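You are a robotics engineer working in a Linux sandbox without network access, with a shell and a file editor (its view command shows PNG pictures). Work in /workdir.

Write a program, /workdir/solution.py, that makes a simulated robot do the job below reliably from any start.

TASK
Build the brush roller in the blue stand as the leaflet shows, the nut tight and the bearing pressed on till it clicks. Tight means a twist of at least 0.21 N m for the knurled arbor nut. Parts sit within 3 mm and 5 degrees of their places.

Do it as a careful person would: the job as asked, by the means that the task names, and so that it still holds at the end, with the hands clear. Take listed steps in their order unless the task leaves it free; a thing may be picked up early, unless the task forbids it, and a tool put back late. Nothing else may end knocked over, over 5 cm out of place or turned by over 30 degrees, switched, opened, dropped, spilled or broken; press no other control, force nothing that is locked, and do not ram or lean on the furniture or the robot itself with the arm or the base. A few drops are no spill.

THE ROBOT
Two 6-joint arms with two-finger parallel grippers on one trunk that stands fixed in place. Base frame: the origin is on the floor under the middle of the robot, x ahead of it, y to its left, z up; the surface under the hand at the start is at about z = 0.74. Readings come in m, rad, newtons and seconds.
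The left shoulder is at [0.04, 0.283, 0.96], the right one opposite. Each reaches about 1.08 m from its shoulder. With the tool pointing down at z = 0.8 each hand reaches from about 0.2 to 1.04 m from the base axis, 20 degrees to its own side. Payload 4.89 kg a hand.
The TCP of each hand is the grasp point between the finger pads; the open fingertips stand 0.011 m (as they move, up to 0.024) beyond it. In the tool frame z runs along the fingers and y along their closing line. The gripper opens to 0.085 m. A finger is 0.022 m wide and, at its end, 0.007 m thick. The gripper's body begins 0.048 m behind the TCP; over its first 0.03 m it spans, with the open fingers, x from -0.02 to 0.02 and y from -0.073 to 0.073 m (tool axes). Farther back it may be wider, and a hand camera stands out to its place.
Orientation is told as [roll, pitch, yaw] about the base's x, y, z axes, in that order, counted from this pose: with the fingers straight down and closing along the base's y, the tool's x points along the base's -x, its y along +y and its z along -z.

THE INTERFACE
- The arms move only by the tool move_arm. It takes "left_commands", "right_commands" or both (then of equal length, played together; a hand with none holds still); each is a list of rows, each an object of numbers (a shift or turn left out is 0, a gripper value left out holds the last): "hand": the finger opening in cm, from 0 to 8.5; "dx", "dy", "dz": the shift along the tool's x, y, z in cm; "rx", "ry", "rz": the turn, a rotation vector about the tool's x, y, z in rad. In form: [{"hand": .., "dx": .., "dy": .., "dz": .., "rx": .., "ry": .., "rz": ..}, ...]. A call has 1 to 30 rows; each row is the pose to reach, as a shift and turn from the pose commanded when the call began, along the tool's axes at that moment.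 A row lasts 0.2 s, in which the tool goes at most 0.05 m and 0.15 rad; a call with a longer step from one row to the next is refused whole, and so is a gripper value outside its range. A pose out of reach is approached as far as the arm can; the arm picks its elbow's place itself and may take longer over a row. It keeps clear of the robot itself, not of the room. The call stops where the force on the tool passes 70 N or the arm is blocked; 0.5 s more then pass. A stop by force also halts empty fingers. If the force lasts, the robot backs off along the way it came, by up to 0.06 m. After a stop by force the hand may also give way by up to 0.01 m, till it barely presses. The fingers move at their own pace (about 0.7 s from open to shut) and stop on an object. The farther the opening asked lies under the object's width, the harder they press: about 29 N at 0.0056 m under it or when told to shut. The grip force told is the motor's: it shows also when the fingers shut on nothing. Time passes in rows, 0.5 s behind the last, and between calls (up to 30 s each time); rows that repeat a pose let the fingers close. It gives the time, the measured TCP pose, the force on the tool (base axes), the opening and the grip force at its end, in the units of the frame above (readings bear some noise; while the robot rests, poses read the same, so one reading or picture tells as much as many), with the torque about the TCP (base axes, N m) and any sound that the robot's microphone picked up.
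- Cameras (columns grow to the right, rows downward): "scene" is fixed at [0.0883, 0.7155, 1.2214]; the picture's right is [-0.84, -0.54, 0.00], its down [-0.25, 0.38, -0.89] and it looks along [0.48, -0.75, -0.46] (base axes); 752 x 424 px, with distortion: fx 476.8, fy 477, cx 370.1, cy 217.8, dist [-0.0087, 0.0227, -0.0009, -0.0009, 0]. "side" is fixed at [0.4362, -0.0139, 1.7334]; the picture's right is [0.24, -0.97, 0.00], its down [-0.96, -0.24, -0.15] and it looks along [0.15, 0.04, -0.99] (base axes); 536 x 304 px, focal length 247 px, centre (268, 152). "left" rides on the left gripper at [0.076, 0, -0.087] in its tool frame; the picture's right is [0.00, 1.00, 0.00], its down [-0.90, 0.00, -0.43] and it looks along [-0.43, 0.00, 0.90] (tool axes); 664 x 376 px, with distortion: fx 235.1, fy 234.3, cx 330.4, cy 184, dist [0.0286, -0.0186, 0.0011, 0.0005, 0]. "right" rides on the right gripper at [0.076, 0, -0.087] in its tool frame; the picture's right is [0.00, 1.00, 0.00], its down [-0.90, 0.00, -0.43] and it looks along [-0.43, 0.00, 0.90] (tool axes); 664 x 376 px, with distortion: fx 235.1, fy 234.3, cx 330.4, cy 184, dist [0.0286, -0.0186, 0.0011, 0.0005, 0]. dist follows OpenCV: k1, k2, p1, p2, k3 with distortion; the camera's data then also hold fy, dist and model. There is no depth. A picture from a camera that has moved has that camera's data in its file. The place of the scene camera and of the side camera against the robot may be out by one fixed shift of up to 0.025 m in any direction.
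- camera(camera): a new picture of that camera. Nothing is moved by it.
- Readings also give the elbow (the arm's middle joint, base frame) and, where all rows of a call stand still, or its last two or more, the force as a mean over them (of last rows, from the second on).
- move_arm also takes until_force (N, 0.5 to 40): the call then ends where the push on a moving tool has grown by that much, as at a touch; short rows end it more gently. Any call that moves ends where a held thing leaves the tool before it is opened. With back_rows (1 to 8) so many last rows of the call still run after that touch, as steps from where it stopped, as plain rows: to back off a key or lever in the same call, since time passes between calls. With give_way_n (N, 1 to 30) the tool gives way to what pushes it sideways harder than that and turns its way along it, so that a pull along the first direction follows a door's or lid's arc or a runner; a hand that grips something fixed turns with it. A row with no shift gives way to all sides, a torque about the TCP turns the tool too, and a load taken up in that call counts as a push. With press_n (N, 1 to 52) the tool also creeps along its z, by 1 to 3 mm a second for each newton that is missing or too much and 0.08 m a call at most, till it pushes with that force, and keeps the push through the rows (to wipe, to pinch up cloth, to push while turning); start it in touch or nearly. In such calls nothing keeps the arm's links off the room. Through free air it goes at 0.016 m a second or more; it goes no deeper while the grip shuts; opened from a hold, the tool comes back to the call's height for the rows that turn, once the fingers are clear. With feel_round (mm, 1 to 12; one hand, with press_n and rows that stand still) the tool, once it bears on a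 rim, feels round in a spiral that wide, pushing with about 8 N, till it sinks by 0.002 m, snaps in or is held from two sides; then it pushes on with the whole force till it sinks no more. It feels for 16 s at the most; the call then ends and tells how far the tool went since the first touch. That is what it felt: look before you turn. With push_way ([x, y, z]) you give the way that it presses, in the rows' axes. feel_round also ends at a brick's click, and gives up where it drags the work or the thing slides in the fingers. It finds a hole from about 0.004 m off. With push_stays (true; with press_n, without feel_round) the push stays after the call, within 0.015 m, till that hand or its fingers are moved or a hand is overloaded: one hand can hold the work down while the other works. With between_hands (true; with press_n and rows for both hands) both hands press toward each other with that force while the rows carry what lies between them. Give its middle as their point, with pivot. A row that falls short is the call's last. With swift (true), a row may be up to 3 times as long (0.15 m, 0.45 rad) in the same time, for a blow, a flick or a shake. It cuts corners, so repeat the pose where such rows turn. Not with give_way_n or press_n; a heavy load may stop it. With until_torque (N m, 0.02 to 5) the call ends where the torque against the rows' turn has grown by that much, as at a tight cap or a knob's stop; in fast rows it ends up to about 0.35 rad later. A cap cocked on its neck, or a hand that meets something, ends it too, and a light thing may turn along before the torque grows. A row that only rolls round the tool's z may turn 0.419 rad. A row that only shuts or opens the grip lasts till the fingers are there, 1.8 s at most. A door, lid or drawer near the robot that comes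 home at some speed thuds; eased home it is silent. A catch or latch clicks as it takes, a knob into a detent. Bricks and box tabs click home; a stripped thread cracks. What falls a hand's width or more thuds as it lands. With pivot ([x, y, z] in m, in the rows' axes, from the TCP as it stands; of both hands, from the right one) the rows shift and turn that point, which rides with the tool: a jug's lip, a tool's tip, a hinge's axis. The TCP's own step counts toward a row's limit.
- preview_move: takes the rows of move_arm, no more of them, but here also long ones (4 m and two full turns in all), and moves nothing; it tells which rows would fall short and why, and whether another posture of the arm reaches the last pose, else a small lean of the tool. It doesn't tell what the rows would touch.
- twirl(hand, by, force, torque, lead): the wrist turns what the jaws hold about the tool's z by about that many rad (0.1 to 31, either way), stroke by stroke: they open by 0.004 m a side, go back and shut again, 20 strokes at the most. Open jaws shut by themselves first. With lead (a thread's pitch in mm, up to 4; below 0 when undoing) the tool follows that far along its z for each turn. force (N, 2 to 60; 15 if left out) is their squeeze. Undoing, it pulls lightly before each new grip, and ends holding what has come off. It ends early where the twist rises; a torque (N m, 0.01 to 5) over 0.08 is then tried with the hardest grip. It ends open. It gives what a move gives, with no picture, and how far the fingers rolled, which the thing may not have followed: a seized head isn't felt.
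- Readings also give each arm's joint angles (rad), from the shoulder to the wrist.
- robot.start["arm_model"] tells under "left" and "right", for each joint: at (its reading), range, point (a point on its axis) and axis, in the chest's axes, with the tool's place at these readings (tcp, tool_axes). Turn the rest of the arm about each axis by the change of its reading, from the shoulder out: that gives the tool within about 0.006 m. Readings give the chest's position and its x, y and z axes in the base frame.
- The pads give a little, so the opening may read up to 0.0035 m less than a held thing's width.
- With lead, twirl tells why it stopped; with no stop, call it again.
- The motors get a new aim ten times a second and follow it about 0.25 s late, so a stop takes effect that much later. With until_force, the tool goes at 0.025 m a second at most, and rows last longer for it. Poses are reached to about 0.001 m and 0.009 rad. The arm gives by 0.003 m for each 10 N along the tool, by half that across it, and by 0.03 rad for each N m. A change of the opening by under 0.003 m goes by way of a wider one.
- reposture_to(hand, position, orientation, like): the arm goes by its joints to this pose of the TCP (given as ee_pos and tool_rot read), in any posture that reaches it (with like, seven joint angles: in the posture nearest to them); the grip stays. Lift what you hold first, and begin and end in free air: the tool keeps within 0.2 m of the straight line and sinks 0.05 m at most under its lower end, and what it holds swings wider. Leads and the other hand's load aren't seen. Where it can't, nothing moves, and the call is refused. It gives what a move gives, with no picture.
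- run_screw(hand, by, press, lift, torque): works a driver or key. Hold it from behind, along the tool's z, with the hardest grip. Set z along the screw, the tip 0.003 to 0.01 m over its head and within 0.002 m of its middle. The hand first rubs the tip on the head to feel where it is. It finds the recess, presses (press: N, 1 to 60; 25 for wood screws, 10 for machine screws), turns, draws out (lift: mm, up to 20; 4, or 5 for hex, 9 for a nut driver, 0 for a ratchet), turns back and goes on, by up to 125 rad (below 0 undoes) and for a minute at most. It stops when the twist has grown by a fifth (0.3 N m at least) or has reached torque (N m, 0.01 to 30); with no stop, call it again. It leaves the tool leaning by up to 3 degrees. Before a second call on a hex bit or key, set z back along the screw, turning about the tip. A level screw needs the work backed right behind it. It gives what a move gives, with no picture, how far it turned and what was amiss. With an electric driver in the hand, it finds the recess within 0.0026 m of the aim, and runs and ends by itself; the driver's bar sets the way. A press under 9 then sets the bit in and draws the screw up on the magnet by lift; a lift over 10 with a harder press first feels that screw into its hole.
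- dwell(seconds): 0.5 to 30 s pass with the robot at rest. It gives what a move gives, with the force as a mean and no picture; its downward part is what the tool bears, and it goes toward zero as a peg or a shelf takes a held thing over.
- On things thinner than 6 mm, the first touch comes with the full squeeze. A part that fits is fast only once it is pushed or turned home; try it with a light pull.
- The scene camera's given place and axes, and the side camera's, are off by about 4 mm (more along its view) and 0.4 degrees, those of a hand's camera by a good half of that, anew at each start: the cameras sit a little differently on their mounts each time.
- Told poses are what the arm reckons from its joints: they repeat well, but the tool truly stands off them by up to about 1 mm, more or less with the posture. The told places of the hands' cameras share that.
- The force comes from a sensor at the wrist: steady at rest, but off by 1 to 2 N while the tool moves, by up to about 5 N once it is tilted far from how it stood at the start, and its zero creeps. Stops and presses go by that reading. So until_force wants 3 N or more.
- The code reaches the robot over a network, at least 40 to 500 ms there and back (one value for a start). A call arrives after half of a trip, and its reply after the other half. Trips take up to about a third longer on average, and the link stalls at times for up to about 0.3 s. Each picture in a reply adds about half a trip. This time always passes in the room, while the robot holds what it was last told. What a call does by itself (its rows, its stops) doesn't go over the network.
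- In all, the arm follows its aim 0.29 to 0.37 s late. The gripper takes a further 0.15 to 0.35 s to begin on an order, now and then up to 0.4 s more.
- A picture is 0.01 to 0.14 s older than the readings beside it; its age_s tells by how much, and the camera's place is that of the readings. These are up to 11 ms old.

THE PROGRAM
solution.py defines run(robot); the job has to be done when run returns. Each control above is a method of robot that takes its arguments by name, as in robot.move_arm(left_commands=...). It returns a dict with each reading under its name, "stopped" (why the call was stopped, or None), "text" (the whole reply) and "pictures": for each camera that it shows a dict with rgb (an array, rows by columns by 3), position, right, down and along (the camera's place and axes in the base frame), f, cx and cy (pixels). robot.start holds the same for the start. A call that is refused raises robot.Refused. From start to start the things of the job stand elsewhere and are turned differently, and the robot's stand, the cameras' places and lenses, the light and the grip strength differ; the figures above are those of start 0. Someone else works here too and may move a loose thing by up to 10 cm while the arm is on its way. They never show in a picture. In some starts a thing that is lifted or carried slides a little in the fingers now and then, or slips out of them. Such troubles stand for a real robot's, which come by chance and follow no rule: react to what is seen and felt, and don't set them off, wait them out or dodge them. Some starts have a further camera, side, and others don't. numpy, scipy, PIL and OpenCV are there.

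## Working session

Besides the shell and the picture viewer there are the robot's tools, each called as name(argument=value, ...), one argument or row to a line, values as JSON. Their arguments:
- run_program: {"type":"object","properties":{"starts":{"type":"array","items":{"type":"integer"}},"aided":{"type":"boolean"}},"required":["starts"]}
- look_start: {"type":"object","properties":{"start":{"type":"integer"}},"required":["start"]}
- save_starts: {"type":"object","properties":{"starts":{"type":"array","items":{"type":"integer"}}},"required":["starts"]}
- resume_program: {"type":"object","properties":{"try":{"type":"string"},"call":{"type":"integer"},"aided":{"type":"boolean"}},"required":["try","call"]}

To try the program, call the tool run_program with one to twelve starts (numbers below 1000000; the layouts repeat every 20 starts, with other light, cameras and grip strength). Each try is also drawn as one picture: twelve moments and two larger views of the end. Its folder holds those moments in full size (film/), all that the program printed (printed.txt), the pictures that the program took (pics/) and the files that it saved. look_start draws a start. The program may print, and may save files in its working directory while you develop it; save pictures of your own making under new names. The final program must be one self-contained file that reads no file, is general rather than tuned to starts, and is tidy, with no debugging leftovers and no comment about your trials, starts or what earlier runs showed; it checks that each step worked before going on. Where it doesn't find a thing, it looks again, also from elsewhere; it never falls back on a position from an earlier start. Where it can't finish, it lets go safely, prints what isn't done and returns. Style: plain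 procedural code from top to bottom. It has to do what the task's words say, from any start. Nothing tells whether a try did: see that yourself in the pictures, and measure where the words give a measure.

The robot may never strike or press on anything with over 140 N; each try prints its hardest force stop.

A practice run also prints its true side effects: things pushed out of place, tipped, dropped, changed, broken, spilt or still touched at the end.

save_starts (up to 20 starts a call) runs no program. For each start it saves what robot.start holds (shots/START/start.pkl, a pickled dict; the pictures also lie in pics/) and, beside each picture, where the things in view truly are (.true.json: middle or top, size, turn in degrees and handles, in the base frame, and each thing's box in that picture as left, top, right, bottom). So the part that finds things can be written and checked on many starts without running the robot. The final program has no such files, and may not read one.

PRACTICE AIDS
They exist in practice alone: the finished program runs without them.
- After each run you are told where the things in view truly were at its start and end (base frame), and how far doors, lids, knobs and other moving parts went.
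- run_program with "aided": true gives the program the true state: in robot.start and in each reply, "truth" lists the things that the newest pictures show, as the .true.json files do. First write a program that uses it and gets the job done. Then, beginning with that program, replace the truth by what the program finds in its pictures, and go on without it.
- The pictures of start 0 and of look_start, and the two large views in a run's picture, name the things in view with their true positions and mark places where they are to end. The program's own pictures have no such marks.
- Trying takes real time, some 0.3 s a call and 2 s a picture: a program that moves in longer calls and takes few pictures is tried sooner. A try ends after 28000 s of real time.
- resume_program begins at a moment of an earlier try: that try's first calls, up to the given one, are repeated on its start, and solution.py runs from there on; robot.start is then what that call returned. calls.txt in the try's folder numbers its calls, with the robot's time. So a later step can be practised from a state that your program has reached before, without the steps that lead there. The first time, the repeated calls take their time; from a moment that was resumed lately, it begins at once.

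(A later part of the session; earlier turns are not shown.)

```bash
cd /workdir; sed -n 330,640p dev/main.py
```

```text
        if view:
            place, frame, _ = fit([view], 'stand', place, LEVEL, (0.016, 0.016, 0), (0, 0, np.pi / 2), 0.002, 1)
            place, frame, sharpness = fit([view], 'stand', place, frame, (0.003, 0.003, 0), (0, 0, 0.05), rounds=2)
            if sharpness > 2.7:
                return place, frame
    return None


def find_holders(views):
    """Places that look like the arbor's grey holder, the likeliest first."""
    grey, wood = share_of_views(views, HOLDER, is_grey), share_of_views(views, HOLDER, is_wood)
    score = ring_mean(grey, 0, 0.026) + ring_mean(wood, 0.04, 0.05) - ring_mean(wood, 0.021, 0.025)
    return [at_height(MAP[cell], TABLE + HOLDER) for cell in peaks(score, 1.1, 3)]


# ---------------------------------------------------------------- moving

def reading(arm, name):
    return np.array(arm['reply'][arm['name'] + '_' + name])


def measured_pose(arm):
    return reading(arm, 'ee_pos'), turned(*reading(arm, 'tool_rot')) @ DOWN


def yaw_of(frame):
    return np.arctan2(-frame[0, 1], frame[1, 1])


def wrist(arm):
    """How far the hand is yawed from the middle of its wrist's range."""
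    return arm['side'] * reading(arm, 'joint angles')[-1]


def finger_reach(opening):
    """How far the fingertips stand beyond the TCP: the fingers swing on links."""
    return np.sqrt(0.0573 ** 2 - (opening / 2 - 0.0055) ** 2) - 0.0327


def send(arm, steps, place, frame, opening=None, **guard):
    """Plays rows and keeps track of the commanded pose. Returns whether the call was stopped."""
    rows = [dict(zip(('dx', 'dy', 'dz', 'rx', 'ry', 'rz'), map(float, step * np.repeat([100, 1], 3)))) for step in steps]
    if opening is not None:
        rows = [dict(row, hand=100 * float(opening)) for row in rows]
    arm['reply'] = arm['robot'].move_arm(**{arm['name'] + '_commands': rows}, **guard)
    stopped = bool(arm['reply']['stopped'])
    arm['clicked'] |= bool(re.search(r'heard.*(snap|click)', arm['reply']['text']))
    true_place, true_frame = measured_pose(arm)
    trust = 1.0 if stopped or 'press_n' in guard or np.linalg.norm(true_place - place) > 0.004 else 0.3
    arm['place'] = place + trust * (true_place - place)
    arm['frame'] = frame @ Rotation.from_rotvec(trust * Rotation.from_matrix(frame.T @ true_frame).as_rotvec()).as_matrix()
    return stopped


def move(arm, place, frame=None, opening=None, step=0.045, hold=1, **guard):
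    frame = arm['frame'] if frame is None else frame
    shift, turn = arm['frame'].T @ (place - arm['place']), Rotation.from_matrix(arm['frame'].T @ frame).as_rotvec()
    count = int(max(np.linalg.norm(shift) / step, np.linalg.norm(turn) / 0.14)) + 1
    if count + hold > 30:
        halfway = (arm['place'] + place) / 2, arm['frame'] @ Rotation.from_rotvec(turn / 2).as_matrix()
        return move(arm, *halfway, opening, step, 0, **guard) or move(arm, place, frame, opening, step, hold, **guard)
    shares = np.minimum(np.arange(1, count + hold + 1) / count, 1)
    return send(arm, shares[:, None] * np.concatenate([shift, turn]), place, frame, opening, **guard)


def roll(arm, angle, sink=0.0, step=0.4, hold=0, **guard):
    """Turns the hand about its own axis, clockwise from above, and sinks along it."""
    count = int(abs(angle) / step) + 1
    shares = np.minimum(np.arange(1, count + hold + 1) / count, 1)
    place, frame = arm['place'] + sink * arm['frame'][:, 2], arm['frame'] @ turned(yaw=angle)
    return send(arm, shares[:, None] * np.array([0, 0, sink, 0, 0, angle]), place, frame, **guard)


def turn_to(arm, yaw):
    goal = (yaw - yaw_of(arm['frame']) + wrist(arm) + np.pi) % (2 * np.pi) - np.pi
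    for _ in range(5):
        if abs(wrist(arm) - goal) < 0.15:
            return
        roll(arm, np.clip(wrist(arm) - goal, -3, 3))
    raise RuntimeError('the wrist is blocked')


def set_fingers(arm, opening):
    send(arm, np.zeros((2, 6)), arm['place'], arm['frame'], opening)


def holds(arm, width):
    return abs(reading(arm, 'gripper_width') - width) < 0.003


def look(arm):
    return make_view(arm['robot'].camera(camera=arm['name'])['pictures'][arm['name']], arm['mount'])


def within_reach(arm, place):
    """The place, drawn in toward the arm's base if the upright hand can't get that far."""
    reach = np.hypot(np.sqrt(0.817 ** 2 - (place[2] - 0.718) ** 2) + 0.1, 0.133) - 0.018
    base = np.array([0.06, 0.42 * arm['side'], place[2]])
    return base + (place - base) * min(1, reach / apart(place, base))


def rise(arm):
    if arm['place'][2] < TRAVEL - 0.005:
        move(arm, within_reach(arm, at_height(arm['place'], TRAVEL)), step=0.035, hold=0)


def travel(arm, place, z=TRAVEL, opening=None, pitch=0.0):
    """Goes over everything on the table to above this place, the hand unturned."""
    rise(arm)
    turn_to(arm, 0.0)
    arm['parked'] = False
    move(arm, within_reach(arm, at_height(place, z)), turned(pitch=pitch) @ DOWN, opening)


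def park(arm):
    if not arm['parked']:
        travel(arm, (0.45, 0.45 * arm['side']), 1.06)
        arm['parked'] = True


def arm_for(job, place):
    """The arm to work at this place; the other gets out of its way."""
    arm, other = sorted(job['arms'], key=lambda arm: 0.02 * arm['parked'] - arm['side'] * place[1])
    park(other)
    return arm


def obstacles(job):
    """Upright cylinders that the hand must keep clear of: x, y, radius and top."""
    stand, frame = job['stand']
    things = [(*part['place'][:2], PARTS[part['kind']]['radius'], part['place'][2]) for part in job['parts']]
    things += [(*job['holder'][:2], 0.034, TABLE + 0.012), (*job['holder'][:2], 0.017, TABLE + HOLDER + SQUARE)]
    if job['stack'] is None:
        things.append((*job['holder'][:2], 0.014, TABLE + HOLDER + ARBOR))
    else:
        things += [(*stand[:2], 0.009, FOOT + ARBOR), (*stand[:2], BRUSH['radius'], job['stack'])]
    unknown = ~job['bare']
    for x, y, radius, _ in things + [(*stand[:2], 0.08, 0)]:
        unknown &= np.hypot(MAP[..., 0] - x, MAP[..., 1] - y) > radius + 0.01
    for x, y, top in (PLATE, BLOCK):
        for edge in np.linspace(-1, 1, 13):
            for corner in ((edge * x, y), (edge * x, -y), (x, edge * y), (-x, edge * y)):
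                things.append((*(stand + frame @ [*corner, 0])[:2], 0.0, TABLE + top + 0.004))
    tall = cv2.morphologyEx(unknown.astype(np.uint8), cv2.MORPH_OPEN, np.ones((31, 31), np.uint8))[::4, ::4] > 0
    return np.array(things + [(x, y, 0.0, TRAVEL) for x, y, _ in MAP[::4, ::4][tall]])


def clearance(things, place, yaw, opening):
    """The least sideways gap between the obstacles and the upright hand: fingers, links, body and camera."""
    local = (things[:, :2] - place[:2]) @ (turned(yaw=yaw) @ DOWN)[:2, :2]
    gap = 1.0
    for x_from, x_to, half_width, lowest in ((-0.011, 0.011, opening / 2 + 0.01, -0.024), (-0.014, 0.014, opening / 2 + 0.022, 0.015),
                                             (-0.02, 0.02, 0.073, 0.04), (-0.04, 0.1, 0.045, 0.062)):
        outside = np.abs(local - [(x_from + x_to) / 2, 0]) - [(x_to - x_from) / 2, half_width]
        gaps = np.linalg.norm(np.maximum(outside, 0), axis=1) + np.minimum(outside.max(1), 0) - things[:, 2]
        gap = min(gap, gaps[things[:, 3] > place[2] + lowest - 0.004].min(initial=1.0))
    return gap


def clear_yaw(job, arm, place, opening, wish=0.0):
    """The yaw near the wish in which the hand gets from where it hovers down to the place with room to spare."""
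    things = obstacles(job)
    things = things[np.hypot(*(things[:, :2] - place[:2]).T) < 0.2]
    yaws = yaw_of(arm['frame']) - wrist(arm) + np.linspace(-2.9, 2.9, 59)
    gaps = np.array([min(clearance(things, spot, yaw, opening) for spot in np.linspace(arm['place'], place, 5)) for yaw in yaws])
    best = (np.minimum(gaps, 0.02) - 0.002 * np.abs(yaws - wish)).argmax()
    return yaws[best], gaps[best]


# ---------------------------------------------------------------- looking about

def on_fixture(job, view, place):
    """Whether what shows at this place is of the stand, the holder or the roller."""
    stand, frame = job['stand']
    sight = np.linspace(place, view['eye'], 60)
    behind_roller = (np.hypot(*(sight - stand)[:, :2].T) < 0.03) & (sight[:, 2] < (job['stack'] or 0) + 0.005)
    return (np.abs(frame.T @ (place - stand))[:2] < PLATE[:2]).all() or apart(place, job['holder']) < 0.038 or behind_roller.any()


def take_in(job, view):
    """Brings the list of loose parts and the map of bare table up to date, and returns the parts in the view."""
    tint, seen = overhead(view, 0.0)
    job['bare'] |= is_wood(tint) & seen
    found = [part for part in find_parts(view) if not on_fixture(job, view, part['place'])]
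    job['parts'] = found + [old for old in job['parts'] if all(apart(old['place'], new['place']) > 0.025 for new in found)]
    return found


def survey(job, lookouts):
    views = []
    for x, y, z, tilt in lookouts:
        arm = arm_for(job, (x, y))
        travel(arm, (x, y), z, 0.085, -tilt)
        views.append(dict(look(arm), arm=arm))
    return views


def confirm_arbor(job, place):
    """Looks from straight above whether the arbor stands about here, and returns its place or None."""
    arm = arm_for(job, place)
    travel(arm, place, opening=0.085)
    view = look(arm)
    place, _, sharpness = fit([view], 'arbor', place, LEVEL, (0.016, 0.016, 0), rounds=2)
    return place if sharpness > 2.8 else None


def calibrate(job, arm):
    """Looks at the stand from high and low and from two sides, to learn how this hand's camera sits."""
    park(next(other for other in job['arms'] if other is not arm))
    stand, frame = job['stand']
    low, views = at_height(stand, TABLE + BLOCK[2] + 0.04), []
    travel(arm, stand, opening=0.085)
    for wish in (0.0, -2.6 * arm['side']):
        rise(arm)
        yaw, gap = clear_yaw(job, arm, low, 0.085, wish)
        turn_to(arm, yaw)
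        move(arm, at_height(stand, TRAVEL), turned(yaw=yaw) @ DOWN)
        views.append(look(arm))
        if gap > 0.005:
            move(arm, low, step=0.035)
            views.append(look(arm))
    arm['mount'], job['stand'], miss = fit_mount(views, stand, frame)
    if miss > 0.6:
        raise RuntimeError('the stand does not show clearly')
    arm['stand'] = job['stand'][0]


def get_bearings(job):
    """Finds the stand and the arbor, calibrates the cameras and lists the loose parts."""
    views = []
    for lookouts in LOOKOUTS:
        views += survey(job, lookouts)
        job['stand'] = find_stand(views)
        places = [place for place in find_holders(views) if job['stand'] and apart(place, job['stand'][0]) > 0.07]
        job['holder'] = next((place for place in (confirm_arbor(job, place) for place in places) if place is not None), None)
        if job['holder'] is not None:
            break
    else:
        raise RuntimeError('the stand and the arbor were not found')
    job['bare'] = share_of_views(views, 0.0, is_wood) > 0
    for arm in sorted(job['arms'], key=lambda arm: arm['side'] * job['holder'][1]):
        calibrate(job, arm)
    for view in views:
        take_in(job, remount(view, view['arm']['mount']))


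# ---------------------------------------------------------------- the arbor

def in_hand(arm, place, frame):
    """A pose in the tool's axes."""
    tool_place, tool_frame = measured_pose(arm)
    return tool_frame.T @ (place - tool_place), tool_frame.T @ frame


def from_hand(arm, held):
    tool_place, tool_frame = measured_pose(arm)
    return tool_place + tool_frame @ held[0], tool_frame @ held[1]


def bring(arm, held, place, yaw=0.0, **how):
    """Moves the held thing, upright, to the place."""
    frame = turned(yaw=yaw) @ held[1].T
    return move(arm, place - frame @ held[0], frame, **how)


def grip_arbor(job, arm):
    """Grips the arbor in its holder and lifts it out. Returns how it sits in the hand, or None."""
    place = confirm_arbor(job, job['holder'])
    if place is None:
        return None
    move(arm, arm['place'], opening=0.045, hold=0)
    move(arm, at_height(place, TRAVEL - 0.02))
    move(arm, place + GRIP * UP, step=0.005, until_force=6)
    place, _, sharpness = fit([look(arm)], 'arbor', place, LEVEL, (0.005, 0.005, 0))
    if sharpness < 2.8:
        return None
    move(arm, place + GRIP * UP)
    set_fingers(arm, 0.0)
    if not holds(arm, 0.016):
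        set_fingers(arm, 0.045)
        return None
    job['holder'] = place
    held = in_hand(arm, place, LEVEL)
    arm['load'] = dict(held=held, home=place, width=0.016)
    move(arm, arm['place'] + 0.07 * UP, step=0.012)
    return held


def sink_arbor(arm, held, socket):
    """Sets the foot on the socket and turns it under a light push till the square drops in."""
    rim = TABLE + BLOCK[2]
    bring(arm, held, at_height(socket, rim + 0.005), step=0.02)
    bring(arm, held, at_height(socket, rim - 0.008), step=0.002, until_force=4)
    for yaw in np.arange(0, -1.8, -0.065):
        foot = from_hand(arm, held)[0]
        if foot[2] < rim - 0.005 or not holds(arm, 0.016):
            break
        bring(arm, held, at_height(socket, foot[2]), yaw, hold=3, press_n=6)
    if from_hand(arm, held)[0][2] < rim - 0.005:
        move(arm, arm['place'], hold=14, press_n=8)
    return from_hand(arm, held)[0][2] < FOOT + 0.012


def arbor_top(arm, view):
    """Where the top of the arbor is in the stand, as this view has it."""
    return fit([view], 'tip', at_height(arm['stand'], FOOT), LEVEL, (0.003, 0.003, 0), step=0.0005)[0] + ARBOR * UP


def set_arbor(job):
    arm = arm_for(job, job['holder'])
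    for _ in range(4):
```

```bash
cd /workdir; sed -n 640,940p dev/main.py
```

```text
    for _ in range(4):
        held = grip_arbor(job, arm)
        for _ in range(3):
            if held is None or not holds(arm, 0.016):
                break
            move(arm, at_height(arm['place'], TABLE + BLOCK[2] + 0.025 + held[0][2]), step=0.012)
            move(arm, at_height(arm['stand'] + [0.06, 0, 0], arm['place'][2]), DOWN, step=0.025, hold=2)
            if not holds(arm, 0.016):
                break
            view = look(arm)
            socket = fit([view], 'stand', arm['stand'], job['stand'][1], (0.002, 0.002, 0))[0]
            held = in_hand(arm, *fit([view], 'arbor', *from_hand(arm, held), (0.004, 0.001, 0.005), (0, 0.03, 0))[:2])
            arm['load']['held'] = held
            if sink_arbor(arm, held, socket):
                set_fingers(arm, 0.05)
                arm['load'], job['stack'] = None, FOOT + COLLAR
                travel(arm, arm['stand'])
                view = look(arm)
                place, _, sharpness = fit([view], 'arbor', at_height(arm['stand'], FOOT), LEVEL, (0, 0, 0.035))
                if sharpness > 2.5 and abs(place[2] - FOOT) < 0.004:
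                    return
                raise RuntimeError('the arbor does not sit right in the stand')
        put_back(arm)
    raise RuntimeError('the arbor did not go into the stand')


# ---------------------------------------------------------------- the rings

def grip_part(job, arm, part):
    """Goes down on a part, looking again on the way, and lifts it. Returns whether it is in the hand."""
    kind, place = part['kind'], part['place']
    width = 2 * PARTS[kind]['radius']
    opening, grip_height = width + 0.014, TABLE + 0.002 + finger_reach(width)
    yaw, gap = clear_yaw(job, arm, at_height(place, grip_height), opening)
    if gap < -0.004 or apart(within_reach(arm, at_height(place, grip_height)), place) > 0.012:
        return False
    turn_to(arm, yaw)
    frame = turned(yaw=yaw) @ DOWN
    for z, how in ((grip_height + 0.045, dict(step=0.035)), (grip_height, dict(step=0.005, until_force=7))):
        stopped = move(arm, at_height(place, z), frame, opening, **how)
        view, before = look(arm), place
        place, _, sharpness = fit([view], kind, place, LEVEL, (0.009, 0.009, 0))
        if stopped or apart(place, before) > 0.005 or unlikeness(view, kind, place, sharpness) > 12:
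            return False
    if apart(place, arm['place']) > 0.001:
        move(arm, at_height(place, grip_height), frame)
    set_fingers(arm, 0.0)
    if not holds(arm, width):
        set_fingers(arm, opening)
        return False
    held_place, _ = in_hand(arm, place, LEVEL)
    arm['load'] = dict(held=(held_place * [1, 0, 1], DOWN), home=place, width=width)
    rise(arm)
    return True


def fetch(job, kind):
    """Finds a loose part of this kind and returns the arm that has lifted it."""
    rounds = iter(LOOKOUTS)
    for _ in range(12):
        known = [part for part in job['parts'] if part['kind'] == kind]
        if not known:
            for view in survey(job, next(rounds, ())):
                take_in(job, view)
            continue
        part = min(known, key=lambda part: part['miss'] + 10 * apart(part['place'], job['stand'][0]))
        arm = arm_for(job, part['place'])
        travel(arm, part['place'] + [0.015, 0, 0], opening=0.085)
        job['parts'] = [other for other in job['parts'] if other is not part]
        here = [new for new in take_in(job, look(arm)) if new['kind'] == kind and apart(new['place'], part['place']) < 0.02]
        if here:
            job['parts'] = [other for other in job['parts'] if other is not here[0]]
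            move(arm, within_reach(arm, at_height(here[0]['place'], TRAVEL)), hold=0)
            if grip_part(job, arm, here[0]):
                return arm
            job['parts'].append(here[0])
    raise RuntimeError(f'the {kind} could not be picked up')


def put_back(arm):
    """Sets what the hand still holds down where it came from, and opens."""
    load, arm['load'] = arm['load'], None
    if load and holds(arm, load['width']):
        travel(arm, load['home'])
        bring(arm, load['held'], load['home'] + 0.04 * UP, step=0.03)
        bring(arm, load['held'], load['home'], step=0.004, until_force=5)
    set_fingers(arm, min(load['width'] + 0.014, 0.085) if load else 0.085)
    rise(arm)
    set_fingers(arm, 0.085)


def line_up(arm, kind):
    """Measures the held ring and the arbor's top in one picture and brings the ring just over it. Returns the top."""
    if holds(arm, arm['load']['width']):
        travel(arm, arm['stand'] + [0.045, 0, 0], TRAVEL + 0.005)
    if not holds(arm, arm['load']['width']):
        return None
    view = look(arm)
    top = arbor_top(arm, view)
    place, frame = from_hand(arm, arm['load']['held'])
    steady, _, sharpness = fit([view], kind, place, frame, (0.001, 0.001, 0), step=0.0005)
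    loose, tilted, best = fit([view], kind, place, frame, (0.008, 0.001, 0.008), (0, 0.36, 0))
    slid = best > 1.1 * sharpness or np.linalg.norm(steady - place) > 0.0014
    arm['load']['held'] = in_hand(arm, *((loose, tilted @ turned(pitch=0.035)) if slid else (steady, frame)))
    bring(arm, arm['load']['held'], top + (PARTS[kind]['height'] + 0.005) * UP, step=0.02)
    return top


def lower_onto(arm, kind, top, seat):
    """Lowers the ring down the arbor to its seat, or as far as it goes. Returns whether it is round the arbor."""
    held, height = arm['load']['held'], PARTS[kind]['height']
    goal = max(seat - 0.001, top[2] - PALM - held[0][2] - height)
    for force in (4, 9):
        bring(arm, held, at_height(top, goal + height), step=0.002, until_force=force)
        if not holds(arm, arm['load']['width']):
            return False
        if from_hand(arm, held)[0][2] - height > top[2] - 0.005:
            move(arm, arm['place'], hold=3, press_n=8, feel_round=4)
            top = at_height(from_hand(arm, held)[0], top[2])
        elif from_hand(arm, held)[0][2] - height < goal + 0.004:
            break
    return from_hand(arm, held)[0][2] - height < top[2] - 0.009


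def thread_on(arm, kind, seat):
    """Lets the held ring go on the arbor and says so. One that won't go on is put back, one that got away is left."""
    for _ in range(3):
        top = line_up(arm, kind)
        if top is None:
            break
        if lower_onto(arm, kind, top, seat):
            set_fingers(arm, arm['load']['width'] + 0.012)
            arm['load'] = None
            return True
    put_back(arm)
    return False


def shows_on_arbor(arm, kind, seat):
    """Backs off and looks whether a ring of this kind lies on the arbor at this height."""
    travel(arm, arm['stand'] - [0.03, 0, 0], opening=0.085)
    view, expected = look(arm), at_height(arm['stand'], seat + PARTS[kind]['height'])
    arm['top'] = arbor_top(arm, view)
    seated, lodged = (fit([view], kind, expected + lift * UP, LEVEL, (0, 0, 0.004))[2] for lift in (0.0, 0.011))
    face = tints_round(view, expected, 0.0115, np.pi, 4.0)
    brightness, redness, _ = face.mean(0)
    unlike_bare_steel = {'flange': brightness < -0.55, 'bearing': redness > 0.1}.get(kind, True)
    return colour_miss(face, kind, 'face').mean() < 10 and unlike_bare_steel and lodged < max(1.2 * seated, 3.5)


def press_down(arm, shaft, lowest, force):
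    """Straddles the arbor with the fingertips and pushes what sits on it down, at most to this height."""
    opening = shaft + 0.004
    travel(arm, arm['top'], opening=opening)
    goal = max(lowest + finger_reach(opening), arm['top'][2] - PALM)
    move(arm, at_height(arm['top'], goal), step=0.003, until_force=force)


def put_on(job, kind, seat):
    """Gets a ring of this kind onto the arbor and down to this height. Returns the arm that did it."""
    for _ in range(8):
        arm = fetch(job, kind)
        went_on = thread_on(arm, kind, seat)
        near = apart(arm['place'], arm['stand']) < 0.08
        if not went_on:
            take_in(job, look(arm))
        if near and shows_on_arbor(arm, kind, seat):
            return arm
        if went_on:
            press_down(arm, 0.016, seat + PARTS[kind]['height'], 8)
            if shows_on_arbor(arm, kind, seat):
                return arm
            raise RuntimeError(f'the {kind} does not sit in its place')
    raise RuntimeError(f'the {kind} did not go on')


# ---------------------------------------------------------------- the nut and the bearing

def regrip_nut(arm, z, wrist_goal):
    """Lets go of the nut, turns the wrist back, centres the hand on the arbor and grips. Returns the idle torque."""
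    set_fingers(arm, 0.045)
    roll(arm, wrist(arm) - wrist_goal)
    move(arm, at_height(arm['top'], z), turned(yaw=yaw_of(arm['frame'])) @ DOWN, step=0.015, hold=0)
    idle = reading(arm, 'ft_torque')[2]
    set_fingers(arm, 0.0)
    if not holds(arm, 2 * PARTS['nut']['radius']):
        raise RuntimeError('the nut is not where it should be on the arbor')
    return idle


def screw_nut(arm, seat):
    """Runs the nut down stroke by stroke, then tightens it in small steps. Returns the highest twist."""
    above_seat = 0.0025 + finger_reach(2 * PARTS['nut']['radius'])
    z, lowest = FOOT + THREAD + above_seat, seat + above_seat
    travel(arm, arm['top'], opening=0.045)
    idle = []
    for _ in range(14):
        idle.append(regrip_nut(arm, z, 2.4))
        sink = min(LEAD * 4.8 / (2 * np.pi), z - lowest)
        z -= sink
        if roll(arm, 4.8, sink, until_torque=0.1) and z < lowest + LEAD:
            break
    highest = 0.0
    for _ in range(3):
        idle.append(regrip_nut(arm, lowest, 1.0))
        for _ in range(12):
            roll(arm, 0.09, hold=2)
            twist = reading(arm, 'ft_torque')[2] - np.mean(idle)
            highest = max(highest, twist)
            if twist > 1.6 * TIGHT:
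                arm['reply'] = arm['robot'].dwell(seconds=1.0)
                if reading(arm, 'ft_torque')[2] - np.mean(idle) > 1.1 * TIGHT:
                    return highest
    return highest


def put_on_nut(job):
    arm = put_on(job, 'nut', FOOT + THREAD)
    twist = screw_nut(arm, job['stack'])
    set_fingers(arm, 0.048)
    if twist < 1.1 * TIGHT or not shows_on_arbor(arm, 'nut', job['stack']):
        raise RuntimeError('the nut did not get tight')


def put_on_bearing(job):
    seat = FOOT + SHOULDER
    for arm in job['arms']:
        arm['clicked'] = False
    arm = put_on(job, 'bearing', seat)
    for force in (15, 25, 40):
        if not arm['clicked']:
            press_down(arm, 0.012, seat + PARTS['bearing']['height'] - 0.015, force)
    if not arm['clicked'] or not shows_on_arbor(arm, 'bearing', seat):
        raise RuntimeError('the bearing did not click on')


def build(job, step):
    if step == 'arbor':
        get_bearings(job)
        set_arbor(job)
    elif step == 'bearing':
        put_on_bearing(job)
    else:
        if step == 'nut':
            put_on_nut(job)
        else:
            put_on(job, step, job['stack'])
        job['stack'] += PARTS[step]['height']


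def run(robot):
    arms = [dict(robot=robot, name=name, side=side, reply=robot.start, mount=np.zeros(6), load=None, parked=False, clicked=False)
            for name, side in (('left', 1), ('right', -1))]
    for arm in arms:
        arm['place'], arm['frame'] = measured_pose(arm)
    job = dict(arms=arms, parts=[], stack=None)
    to_do = ['arbor', *ORDER]
    try:
        while to_do:
            build(job, to_do[0])
            to_do.pop(0)
        print('The brush roller is built.')
    except (RuntimeError, robot.Refused) as trouble:
        print(f'Stopped: {trouble}. Not done: {", ".join(to_do)}.')
    for arm in arms:
        try:
            if arm['load']:
                put_back(arm)
            park(arm)
        except (RuntimeError, robot.Refused) as trouble:
            print(f'The {arm["name"]} hand could not be parked: {trouble}.')
```

```bash
cd /workdir; for f in debug.py more.py summ.py runlog.py drops.py show.py t_arbor2.py t_odd.py; do echo "=== $f"; cat dev/$f; done
```

```text
=== debug.py


# ================= DEBUG WRAPPER =================
import functools as _ft, time as _time, pickle as _pk
np.set_printoptions(precision=1, suppress=True, linewidth=220)
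_log = open('log.txt', 'w', buffering=1)
_D = dict(depth=0, t=0, pic=0, truth=None, quiet=0)
def _p(*a): print('%6.1f' % _D['t'], '  ' * _D['depth'], *a, file=_log)
def _f(x):
    if isinstance(x, np.ndarray):
        if x.shape == (3, 3): return 'R' + str(np.degrees(Rotation.from_matrix(x).as_euler('xyz')))
        return str(x * 1000) if x.size < 10 else '<arr>'
    if isinstance(x, dict): return x.get('name') or (x['kind'] + _f(x['place']) + '%.1f' % x['miss'] if 'kind' in x else '.')
    if isinstance(x, (list, tuple)): return '(' + ' '.join(_f(y) for y in x) + ')'
    if isinstance(x, (float, np.floating)): return '%.4g' % x
    return str(x)
def _wrap(name, enter=True, quiet=False):
    if name not in globals(): return
    fn = globals()[name]
    @_ft.wraps(fn)
    def w(*a, **k):
        if _D['quiet']: return fn(*a, **k)
        if enter: _p(name, _f([x for x in a if not isinstance(x, dict) or 'name' in x or 'kind' in x]))
        _D['depth'] += 1; _D['quiet'] += quiet
        try: r = fn(*a, **k)
        finally: _D['depth'] -= 1; _D['quiet'] -= quiet
        if not enter: _p(name, _f([x for x in a if not isinstance(x, dict)][:2]), '->', _f(r))
        elif r is not None: _p(name, '->', _f(r))
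        return r
    globals()[name] = w
for _n in 'get_bearings calibrate confirm_arbor set_arbor grip_arbor sink_arbor fetch grip_part put_back line_up lower_onto thread_on shows_on_arbor press_down put_on put_on_nut put_on_bearing screw_nut survey'.split() + MORE: _wrap(_n)
for _n in 'fit fit_mount find_stand find_holders take_in clear_yaw unlikeness'.split() + MOREQ: _wrap(_n, False, True)
class _Spy:
    def __init__(s, robot): s.r = robot; s.start = robot.start; s.Refused = robot.Refused; s.n = 0
    def __getattr__(s, name):
        def call(**k):
            s.n += 1
            r = getattr(s.r, name)(**k)
            if name == 'camera':
                _p('#%d PIC' % s.n, k['camera'])
                T = r.get('truth')
                if T:
                    old = _D['truth'] or []
                    for t in T:
                        key = (t['name'], tuple(t['centre']), t['tilt'], t['yaw'] // 8)
                        if key not in old and t['name'] != 'leaflet': _p('     TRUTH', t['name'], t['centre'], 'yaw', t['yaw'], 'tilt', t['tilt'], t['foot_top_z']); old.append(key)
                    _D['truth'] = old
            elif 'time' in r:
                _D['t'] = r['time']
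                h = 'left' if 'left_commands' in k else 'right' if 'right_commands' in k else k.get('hand', _D.get('h', 'left')); _D['h'] = h
                extra = [l for l in r['text'].split('\n') if l.strip() and not l.startswith(('left', 'right', 'chest', 'time', 'truth'))]
                _p('#%d' % s.n, name[:5], h[0], np.array(r[h + '_ee_pos']) * 1000, np.degrees(r[h + '_tool_rot']), 'F', np.array(r[h + '_contact_force']), 'Tz', r[h + '_ft_torque'][2], 'w %.1f' % (r[h + '_gripper_width'] * 1000), r[h + '_gripper_force'], {a: b for a, b in k.items() if 'commands' not in a} or '', ' | '.join(e[:330] for e in extra))
            return r
        return call
_run = run
def run(robot):
    _run(_Spy(robot))
    print('sim time', _D['t'])
=== more.py
MORE = []; MOREQ = []
=== summ.py
import sys,re,glob
for run in sorted(sum((glob.glob(f'/workdir/runs/{a}*') for a in sys.argv[1:]),[])):
    try: L=open(run+'/log.txt').read().split('\n')
    except Exception: continue
    n=lambda s:sum(s in l for l in L)
    print('==',run.split('/')[-1],'fetch',n(' fetch ('),'grip_part',n('grip_part ('),'F',n('grip_part -> False'),'survey',n('survey ('),'line_up',n('line_up ('),'put_back',n('put_back ('),'press',n('press_down ('),'grip_arbor',n('grip_arbor ('),'sink',n('sink_arbor ('),'feel',n("'feel_round'"),'nut',[l.split()[-1] for l in L if 'screw_nut ->' in l], 'conf',[l.split()[-1][:-1] for i,l in enumerate(L) if 'fit (arbor' in l and 'confirm_arbor ->' in L[i+1]])
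    for l in L:
        if re.search(r'left the|slid|slip|thud|no longer|lost',l): print('    ',l[:60],'...',l[l.find(' w '):][:300])
=== runlog.py
import re,glob,json,numpy as np,cv2,sys
sys.path.insert(0,'/workdir/dev')
import main as M
def nums(s): return np.array([float(x) for x in re.findall(r'-?\d+\.?\d*(?:e-?\d+)?',s)])
def pics(run):
    """yield dict(n, cam, file, mount, stand, ctx (stack of (name,args)), after (log lines until next call))"""
    L=open(f'/workdir/runs/{run}/log.txt').read().split('\n')
    files=sorted((f for f in glob.glob(f'/workdir/runs/{run}/pics/*.png') if not f.split('/')[-1].startswith('000')),key=lambda f:int(f.split('/')[-1].split('_')[0]))
    mount={'left':np.zeros(6),'right':np.zeros(6)}; stand={}; ctx=[]; i=0; cam=None
    for j,l in enumerate(L):
        if len(l)<8 or not re.match(r'\s*\d+\.\d ',l): continue
        body=l[7:]; depth=(len(body)-len(body.lstrip())-1)//2; body=body.strip()
        m=re.match(r'#(\d+) PIC (\w+)',body)
        if m:
            cam=m[2]; after=[]
            for k in L[j+1:]:
                if '#' in k[:24]: break
                after.append(k[7:].strip())
            if i<len(files): yield dict(run=run,n=int(m[1]),cam=cam,file=files[i],mount=mount.get(cam),stand=stand.get(cam),ctx=[c for d,c in ctx if d<depth],after=after)
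            i+=1
        elif body.startswith('fit_mount'):
            r=body.split('->')[1]; v=re.findall(r'\[([^\]]*)\]',r); mount[cam]=nums(v[0])/1000; stand[cam]=nums(v[1])/1000
        elif re.match(r'\w+ \(',body) and '->' not in body:
            ctx=[(d,c) for d,c in ctx if d<depth]+[(depth,body)]
def load(p):
    d=json.load(open(p['file'][:-4]+'.json')); d['rgb']=cv2.imread(p['file'])[:,:,::-1].copy(); return d
def view(p): return M.make_view(load(p),p['mount'])
=== drops.py
import sys; sys.path.insert(0,'/workdir/dev')
from runlog import *
def drops(pattern='019*'):
    for path in sorted(glob.glob('/workdir/runs/'+pattern)):
        run=path.split('/')[-1]; L=open(path+'/log.txt').read().split('\n'); P={p['n']:p for p in pics(run)}
        for i,l in enumerate(L):
            if ' DROP ' in l:
                m=re.search(r'DROP (.*?) (slow|holder|carry) stack (\S+) stand \[(.*?)\] R\[(.*?)\] holder \[(.*?)\]',l)
                key=m[1].split()[0]; T=None; ps=[]
                for k in L[i+1:]:
                    if 'DROPEND' in k: break
                    t=re.search(r'TRUTH (.*?) \[(.*?)\] yaw \S+ tilt (\S+)',k)
                    if t and key in t[1]: T=(nums(t[2]),float(t[3]))
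                    n=re.search(r'#(\d+) PIC',k)
                    if n: ps.append(P[int(n[1])])
                if T: yield dict(run=run,kind=m[1],mode=m[2],stack=float(m[3]),stand=nums(m[4])/1000,yaw=np.radians(nums(m[5])[2]),holder=nums(m[6])/1000,centre=T[0],tilt=T[1],pics=ps)
=== show.py
import cv2,numpy as np
def overlay(project,view,rgb,pts,half=60,scale=5,centre=None,text=''):
    u=project(view,pts); c=np.round(u.reshape(-1,2).mean(0) if centre is None else centre).astype(int)
    hx,hy=(half,half) if np.isscalar(half) else half
    im=cv2.copyMakeBorder(rgb,300,300,300,300,0)[c[1]+300-hy:c[1]+300+hy,c[0]+300-hx:c[0]+300+hx]
    im=cv2.resize(im,None,fx=scale,fy=scale,interpolation=cv2.INTER_CUBIC)[:,:,::-1].copy()
    for l in (u-(c-[hx,hy])+.5)*scale-.5:
        for q in l[::2]: cv2.circle(im,tuple(np.round(q).astype(int)),0 if scale<4 else 1,(0,255,0),-1)
    cv2.putText(im,text,(3,12),0,.4,(0,255,255),1)
    return im
def sheet(ims,cols,out='/tmp/m.png'):
    ims=list(ims)
    while len(ims)%cols: ims.append(np.zeros_like(ims[0]))
    cv2.imwrite(out,np.vstack([np.hstack(ims[i:i+cols]) for i in range(0,len(ims),cols)]))
=== t_arbor2.py
import sys,time; sys.path.insert(0,'/workdir/dev')
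from runlog import *; from show import *
from main import *
np.set_printoptions(precision=1,suppress=True,linewidth=200)
def is_thing(tint): return ~is_wood(tint) & ~is_blue(tint)
def standing(views, near):
    score = np.mean([share_of_views(views, h, is_thing) for h in np.arange(0.07, 0.181, 0.02)], 0)
    score = (ring_mean(score, 0, 0.005) - ring_mean(score, 0.02, 0.024)) * (np.linalg.norm(MAP[..., :2] - near[:2], axis=-1) < 0.15)
    out=[]
    for cell in peaks(score, 0.1, 3):
        place = at_height(MAP[cell], TABLE + 0.025)
        vs=[v for v in views if in_sight(v, place + 0.1*UP)]
        if vs: out.append((*fit(vs, 'arbor', place, LEVEL, (0.008, 0.008, 0.026), step=0.002), score[cell], len(vs)))
    return sorted(out,key=lambda f:-f[2])
def lying(views, near):
    thing = share_of_views(views, 0.012, is_thing).astype(np.float32)
    grid = np.stack(np.meshgrid(*[np.arange(-55, 56) * CELL] * 2, indexing='ij'), -1)
    yaws, scores = np.arange(0, 2 * np.pi, 0.04), []
    for yaw in yaws:
        along, across = (grid @ turned(yaw=yaw)[:2, :2] + [ARBOR / 2, 0]).transpose(2, 0, 1)
        across = np.abs(across)
        zones = ((1.0, 0.0, ARBOR, 0.0, 0.005), (0.3, SQUARE, COLLAR, 0.008, 0.014), (-1.0, 0.0, ARBOR, 0.015, 0.021),
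                 (-0.15, 0.045, 0.06, 0.01, 0.014), (-0.15,0.012,0.027,0.01,0.014), (-0.1, -0.014, -0.002, 0.0, 0.008), (-0.1, ARBOR + 0.002, ARBOR + 0.014, 0.0, 0.008))
        kernel = 0
        for weight, start, end, inner, outer in zones:
            zone = (along >= start) & (along <= end) & (across >= inner) & (across <= outer)
            kernel = kernel + weight * zone / zone.sum()
        scores.append(cv2.filter2D(thing, -1, kernel.astype(np.float32)))
    scores=np.array(scores)* (np.linalg.norm(MAP[..., :2] - near[:2], axis=-1) < 0.25)
    k,i,j=np.unravel_index(scores.argmax(),scores.shape)
    opp=scores[(k+len(yaws)//2+np.arange(-3,4))%len(yaws),i-20:i+20,j-20:j+20].max()
    far=(scores.max(0)*(np.linalg.norm(MAP-MAP[i,j],axis=-1)>0.1)).max()
    return MAP[i,j],yaws[k],scores.max(),opp,far,thing
if __name__=='__main__':
  ims=[]
  for s in range(60,72):
    run=f'016_start{s}'; P=[p for p in pics(run) if p['cam']=='left']
    T=nums([l for l in open(f'runs/{run}/log.txt') if 'TRUTH arbor [' in l][-1].split('TRUTH')[1])
    V=[view(p) for p in P[-4:-1]]; near=P[-1]['stand']+[0.06,0.08,0]; t=time.time()
    S=standing(V,near); t1=time.time(); c,yaw,sc,opp,far,thing=lying(V,near)
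    print(s,'tilt',T[4],'stand',*['%s %.2f (%.2f,%d)'%((f[0]+UP*ARBOR/2-T[:3])*1000,f[2],f[3],f[4]) for f in S[:2]],'| lie',(c-T[:3])[:2]*1000,'yaw %.0f sc %.2f opp %.2f far %.2f'%(np.degrees(yaw),sc,opp,far),'%.1f %.1fs'%(t1-t,time.time()-t1))
    i,j=np.round((T[:2]-[0.15,-0.75])/CELL).astype(int)
    im=cv2.cvtColor(cv2.resize((thing[i-70:i+70,j-70:j+70]*255).astype(np.uint8),None,fx=2,fy=2),cv2.COLOR_GRAY2BGR)
    for d,col in((-0.091,(0,0,255)),(0.091,(0,255,0))):
        q=(c[:2]+d*np.array([np.cos(yaw),np.sin(yaw)])-MAP[i-70,j-70][:2])/CELL*2; cv2.circle(im,(int(q[1]),int(q[0])),3,col,-1)
    ims.append(im)
  sheet(ims,4)
=== t_odd.py
import sys,time; sys.path.insert(0,'/workdir/dev')
from drops import *; from show import *
from main import *
np.set_printoptions(precision=1,suppress=True,linewidth=200)
def is_backdrop(tint): return is_wood(tint) | is_blue(tint)
def hidden(job, view, place):
    sight = np.linspace(place, view['eye'], 60)
    return ((np.hypot(*(sight - job['stand'][0])[:, :2].T) < 0.03) & (sight[:, 2] < FOOT + ARBOR)).any()
def face_miss(views, kind, place, frame):
    part=PARTS[kind]; out=[]
    for view in views:
        eye=frame.T@(view['eye']-place); 
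        if abs(eye[2])<0.5*np.linalg.norm(eye): continue
        pts=place+arc(0.0112,0.0 if eye[2]>0 else -part['height'])@frame.T
        t=sample(view['tint'],project(view,pts)); t[...,0]=part['face'][0]+0.4*(t[...,0]-part['face'][0])
        out.append(np.minimum(colour_miss(t,kind,'face'),20).mean())
    return np.mean(out) if out else 20
def pose_of(views, kind, spot):
    out=[]; h=PARTS[kind]['height']
    for tilt, count, span in ((0,1,2),(0.4,6,2),(0.8,10,2),(np.pi/2,8,1)):
        for yaw in np.arange(count)*span*np.pi/count:
            frame=turned(pitch=tilt,yaw=yaw)
            p,f,s=fit(views,kind,at_height(spot,TABLE+0.017)+h/2*frame[:,2],frame,(0.012,0.012,0.012),step=0.002,rounds=1)
            out.append((s,p,f))
    out.sort(key=lambda o:-o[0]); res=[]
    for s,p,f in out[:4]:
        p,f,s=fit(views,kind,p,f,(0.002,0.002,0.002),(0.24,0.24,0),step=0.002,rounds=2)
        res.append((s,p,f,face_miss(views,kind,p,f)))
    return max(res,key=lambda o:o[0]-0.1*o[3])
def candidates(job, kind, views):
    odd = 1 - share_of_views(views, 0.012, is_backdrop)
    odd *= share_of_views(views, 0.012, lambda t: True)
    stand,frame=job['stand']
    for x,y,r in [(*stand[:2],0.034),(*job['holder'][:2],0.028)]+[(*p['place'][:2],PARTS[p['kind']]['radius']+0.003) for p in job['parts']]:
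        odd *= np.hypot(MAP[...,0]-x,MAP[...,1]-y)>r
    R=PARTS[kind]['radius']
    score=ring_mean(odd,0,R)-0.7*ring_mean(odd,R+0.006,R+0.02)
    return [(MAP[c],score[c]) for c in peaks(score,0.15,12)]
if __name__=='__main__':
  ims=[]
  for d in drops():
    c=d['centre']; kind=d['kind']; odd=min(d['tilt'],180-d['tilt'])>3 or c[2]-TABLE>PARTS[kind]['height']/2+0.002
    if not(odd and c[2]>0.7): continue
    V=[view(p) for p in d['pics']]
    job=dict(stand=(d['stand'],turned(yaw=d['yaw'])),holder=d['holder'],stack=d['stack'],parts=[],bare=np.zeros(MAP.shape[:2],bool))
    for v in V: take_in(job,v)
    flat=[p for p in job['parts'] if p['kind']==kind and apart(p['place'],c)<0.02]
    job['parts']=[p for p in job['parts'] if all(p is not q for q in flat)]
    C=candidates(job,kind,V); t=time.time(); line=[]
    for k,(spot,sc) in enumerate(C[:6]+[x for x in C[6:] if apart(x[0],c)<0.02]):
        spot=at_height(spot,TABLE+0.012)
        vs=[v for v in V if in_sight(v,spot+arc(0.015,0)).all() and not hidden(job,v,spot)]
        if not vs: line.append('-'); continue
        s,p,f,m=pose_of(vs,kind,spot); mid=p-f[:,2]*PARTS[kind]['height']/2
        true=apart(spot,c)<0.02
        line.append(('*%d %s t%.0f '%(k,(mid-c)*1000,np.degrees(np.arccos(abs(f[2,2])))) if true else '')+'%.2f:%.1f/%.0f/%d'%(sc,s,m,len(vs)))
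        if true: ims.append(overlay(project,vs[0],load([q for q,v in zip(d['pics'],V) if v is vs[0]][0])['rgb'],p+outline(kind,f.T@(vs[0]['eye']-p))@f.T,half=32,scale=4,text=d['run'][-2:]+kind))
    print(d['run'][-2:],kind,'t%d'%d['tilt'],'FLAT' if flat else '',' | '.join(line),'%.0fs'%(time.time()-t),flush=True)
  sheet(ims,5)
```

```bash
cd /workdir; for f in exp_drop.py exp_rings.py exp_nut2.py t_arbor.py; do echo "=== $f"; cat dev/$f; done; ls runs; nproc
```

```text
=== exp_drop.py
def run(robot):
    arms = [dict(robot=robot, name=name, side=side, reply=robot.start, mount=np.zeros(6), load=None, parked=False, clicked=False)
            for name, side in (('left', 1), ('right', -1))]
    for arm in arms:
        arm['place'], arm['frame'] = measured_pose(arm)
    job = dict(arms=arms, parts=[], stack=None)
    rng = np.random.default_rng(int(robot.start['pictures']['left']['rgb'].astype(int).sum()))
    get_bearings(job)
    arm = arm_for(job, job['holder'])
    mid = (job['holder'] + arm['stand']) / 2
    def shots():
        travel(arm, mid + [0.03, 0, 0], 1.08, 0.085); look(arm)
        move(arm, at_height(mid + [0.03, 0.12, 0], 1.08)); look(arm)
        move(arm, at_height(mid + [0.03, -0.12, 0], 1.08)); look(arm)
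    shots()
    held = grip_arbor(job, arm)
    goal = at_height(arm['stand'] + [0.06, 0, 0], arm['place'][2])
    share = rng.uniform(0.05, 1.0); speed = rng.choice([0.012, 0.025, 0.035])
    _p('DROP share', share, 'speed', speed)
    if rng.random() < 0.25:
        move(arm, goal, step=0.025); goal = at_height(arm['stand'], goal[2]); share = rng.uniform(0.2, 0.8); speed = 0.01
        _p('DROP over the stand', share)
    d = goal - arm['place']; n = int(np.linalg.norm(d) / speed) + 1; k = max(int(share * n) - 1, 0)
    loc = arm['frame'].T @ d * 100
    rows = [dict(dx=loc[0] * i / n, dy=loc[1] * i / n, dz=0.0, hand=0.0 if i <= k else 2.2) for i in range(1, n + 1)]
    arm['reply'] = robot.move_arm(**{arm['name'] + '_commands': rows}); arm['place'], arm['frame'] = measured_pose(arm)
    move(arm, at_height(arm['place'], 1.08))
    shots()
    r = robot.camera(camera='scene')
    c = [t['centre'] for t in r['truth'] if t['name'] == 'arbor']
    if c:
        travel(arm, np.array(c[0]) + [0.015, 0, 0], 1.0); look(arm)
=== exp_rings.py
def run(robot):
    arms = [dict(robot=robot, name=name, side=side, reply=robot.start, mount=np.zeros(6), load=None, parked=False, clicked=False)
            for name, side in (('left', 1), ('right', -1))]
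    for arm in arms:
        arm['place'], arm['frame'] = measured_pose(arm)
    job = dict(arms=arms, parts=[], stack=None)
    rng = np.random.default_rng(int(robot.start['pictures']['left']['rgb'].astype(int).sum()))
    n = int(rng.integers(0, 5))
    for step in ['arbor', *ORDER[:n]]:
        build(job, step)
    dropped = []
    for kind in rng.permutation(ORDER[n:]):
        kind = str(kind)
        job['parts'] = [p for p in job['parts'] if apart(p['place'], job['stand'][0]) > 0.09 and apart(p['place'], job['holder']) > 0.065]
        if not any(p['kind'] == kind for p in job['parts']): continue
        try: arm = fetch(job, kind)
        except RuntimeError: continue
        if not holds(arm, arm['load']['width']):
            put_back(arm); continue
        turn_to(arm, 0.0)
        u = rng.random(); hover = at_height(arm['stand'] + [0.045, 0, 0], TRAVEL + 0.005)
        if u < 0.2:
            move(arm, hover, DOWN); aim = at_height(arm['stand'] + [rng.uniform(0.008, 0.045), 0, 0], TRAVEL - 0.005); goal = aim; speed = 0.02; mode = 'slow'
        elif u < 0.45:
            aim = at_height(job['holder'] + [*rng.uniform(-0.035, 0.035, 2), 0], TRAVEL); d = aim - arm['place']; goal = aim + 0.08 * d / np.linalg.norm(d); aim = aim - 0.03 * d / np.linalg.norm(d); speed = 0.04; mode = 'holder'
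        else:
            d = hover - arm['place']; goal = hover; aim = hover - rng.uniform(0, 0.1) * d / np.linalg.norm(d); speed = 0.04; mode = 'carry'
        d = goal - arm['place']; cnt = int(np.linalg.norm(d) / speed) + 1; k = int(round(np.linalg.norm(aim - arm['place']) / np.linalg.norm(d) * cnt)) - (mode != 'slow')
        loc = arm['frame'].T @ d * 100; w = arm['load']['width'] * 100 + 1.0
        rows = [dict(dx=loc[0] * min(i / cnt, 1), dy=loc[1] * min(i / cnt, 1), dz=loc[2] * min(i / cnt, 1), hand=0.0 if i <= k else w) for i in range(1, cnt + 4)]
        arm['reply'] = robot.move_arm(**{arm['name'] + '_commands': rows}); arm['place'], arm['frame'] = measured_pose(arm); arm['load'] = None
        _p('DROP', kind, mode, 'stack', job['stack'], 'stand', _f(arm['stand']), _f(job['stand'][1]), 'holder', _f(job['holder']))
        centre = job['holder'] if mode == 'holder' else arm['stand']
        for dx, dy in ((0.14, 0.07), (0.14, -0.07), (0.01, -0.07), (0.01, 0.07)):
            travel(arm, centre + [dx, dy, 0], opening=0.085); look(arm)
        _p('DROPEND')
    robot.camera(camera='scene')
    for arm in arms: park(arm)
    robot.camera(camera='scene')
=== exp_nut2.py
def run(robot):
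    arm = dict(robot=robot, name='right', side=-1, reply=robot.start, mount=np.zeros(6), load=None, parked=False, clicked=False)
    arm['place'], arm['frame'] = measured_pose(arm)
    arm['top'] = np.array([0.6000, 0.0500, 0.94])
    out = open('nut.txt', 'w', buffering=1)
    def note(tag=''):
        tz = reading(arm, 'ft_torque')[2]
        T = robot.camera(camera='scene')['truth']
        y = {t['name']: t['yaw'] for t in T}
        print(tag, 'hand %.0f' % np.degrees(yaw_of(measured_pose(arm)[1])), 'nut', y.get('knurled arbor nut'), 'arbor', y.get('arbor'), 'Tz', tz, 'w', reading(arm, 'gripper_width'), file=out)
    set_fingers(arm, 0.0); note('start')
    for i in range(8):
        roll(arm, 0.4, 0.00013, hold=1); note('run')
    for i in range(14):
        roll(arm, 0.09, 0.00003, hold=2); note('fine')
    for k in range(3):
        regrip_nut(arm, 0.9295, 1.0); note('regrip')
        for i in range(12):
            roll(arm, 0.09, hold=2); note('step')
    for tq in (0.25, 0.3, 0.35):
        set_fingers(arm, 0.045); roll(arm, wrist(arm) - 1.0)
        arm['reply'] = robot.twirl(hand='right', by=1.5, torque=tq, force=60)
        arm['place'], arm['frame'] = measured_pose(arm)
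        note('twirl %s %s' % (tq, arm['reply']['text'].split('fingers rolled')[-1].replace('\n', ' ')))
    regrip_nut(arm, 0.9295, 2.0)
    for tq in (0.3, 0.3):
        s = roll(arm, 1.5, step=0.06, until_torque=tq); note('until %s %s' % (tq, s))
    regrip_nut(arm, 0.9295, 2.0); note('regrip')
    roll(arm, 4.0, step=0.4); note('fast')
    regrip_nut(arm, 0.9295, -1.0); note('regrip')
    for i in range(20):
        roll(arm, -0.06, hold=2); note('undo')
=== t_arbor.py
import sys,time; sys.path.insert(0,'/workdir/dev')
from runlog import *; from show import *
from main import *
np.set_printoptions(precision=1,suppress=True,linewidth=200)
def standing(view, around, z):
    out=[]
    for dx in np.arange(-0.12,0.121,0.03):
        for dy in np.arange(-0.15,0.151,0.03):
            p=at_height(around+[dx,dy,0],z)
            if in_sight(view,p): out.append(fit(view,'arbor',p,LEVEL,(0.015,0.015,0),step=0.0015,rounds=2))
    return sorted(out,key=lambda f:-f[2])
def lying(view):
    tint,seen=overhead(view,0.011)
    other=(~is_wood(tint)|~seen).astype(np.float32)
    grid=np.stack(np.meshgrid(*[np.arange(-45,46)*CELL]*2,indexing='ij'),-1)
    yaws,scores=np.arange(0,np.pi,0.06),[]
    for yaw in yaws:
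        along,across=np.abs(grid@turned(yaw=yaw)[:2,:2]).transpose(2,0,1)
        bar,flank=(along<0.088)&(across<0.005),(along<0.088)&(np.abs(across-0.019)<0.005)
        scores.append(cv2.filter2D(other,-1,(bar/bar.sum()-flank/flank.sum()).astype(np.float32)))
    out=[]
    for cell in peaks(np.max(scores,0),0.35,3):
        for yaw in yaws[np.argmax(scores,0)[cell]]+np.array([0,np.pi]):
            frame=turned(pitch=np.pi/2+0.055,yaw=yaw)
            foot=at_height(MAP[cell],TABLE+0.011)-ARBOR/2*frame[:,2]
            out.append((*fit(view,'arbor',foot,frame,(0,0.012,0.03),(0.1,0,0),0.002),np.max(scores,0)[cell]))
    return sorted(out,key=lambda f:-f[2])
ims=[]
for s in range(60,72):
    run=f'016_start{s}'; P=[p for p in pics(run) if p['cam']=='left']
    T=nums([l for l in open(f'runs/{run}/log.txt') if 'TRUTH arbor [' in l][-1].split('TRUTH')[1])
    for p in (P[-4],P[-1]):
        v=view(p); t=time.time()
        S=standing(v,p['stand']+[0.04,0.08,0],TABLE); L=lying(v)
        far=[f for f in S if apart(f[0],S[0][0])>0.02]
        c=lambda f:(f[0]+f[1][:,2]*ARBOR/2-T[:3])*1000
        print(s,'tilt',T[4],'stand',c(S[0]),'%.2f next %.2f'%(S[0][2],far[0][2]),'| lie',*[f'{c(f)} {f[2]:.2f} ({f[3]:.2f})' for f in L[:3]],'%.1fs'%(time.time()-t))
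        f=max([S[0]]+L[:1],key=lambda f:f[2])
        if p is P[-1]: ims.append(overlay(project,v,load(p)['rgb'],f[0]+outline('arbor',f[1].T@(v['eye']-f[0]))@f[1].T,half=80,scale=3,text=str(s)))
sheet(ims,4)
002_start1
003_start6
004_start6
005_start6
006_start6
007_start6
008_start6
009_start6
010_start6
012_start13
012_start22
012_start32
012_start39
012_start7
012_start9
013_start6
013_start7
014_start6
015_start40
015_start41
015_start42
015_start43
015_start44
015_start45
015_start48
015_start50
016_start60
016_start61
016_start62
016_start63
016_start64
016_start65
016_start66
016_start67
016_start68
016_start69
016_start70
016_start71
017_start72
017_start73
017_start74
017_start75
017_start76
017_start77
017_start78
017_start79
017_start86
017_start87
017_start89
017_start91
018_start75
019_start80
019_start81
019_start82
019_start83
019_start84
019_start85
019_start88
019_start90
019_start92
019_start94
019_start96
019_start98
2
```

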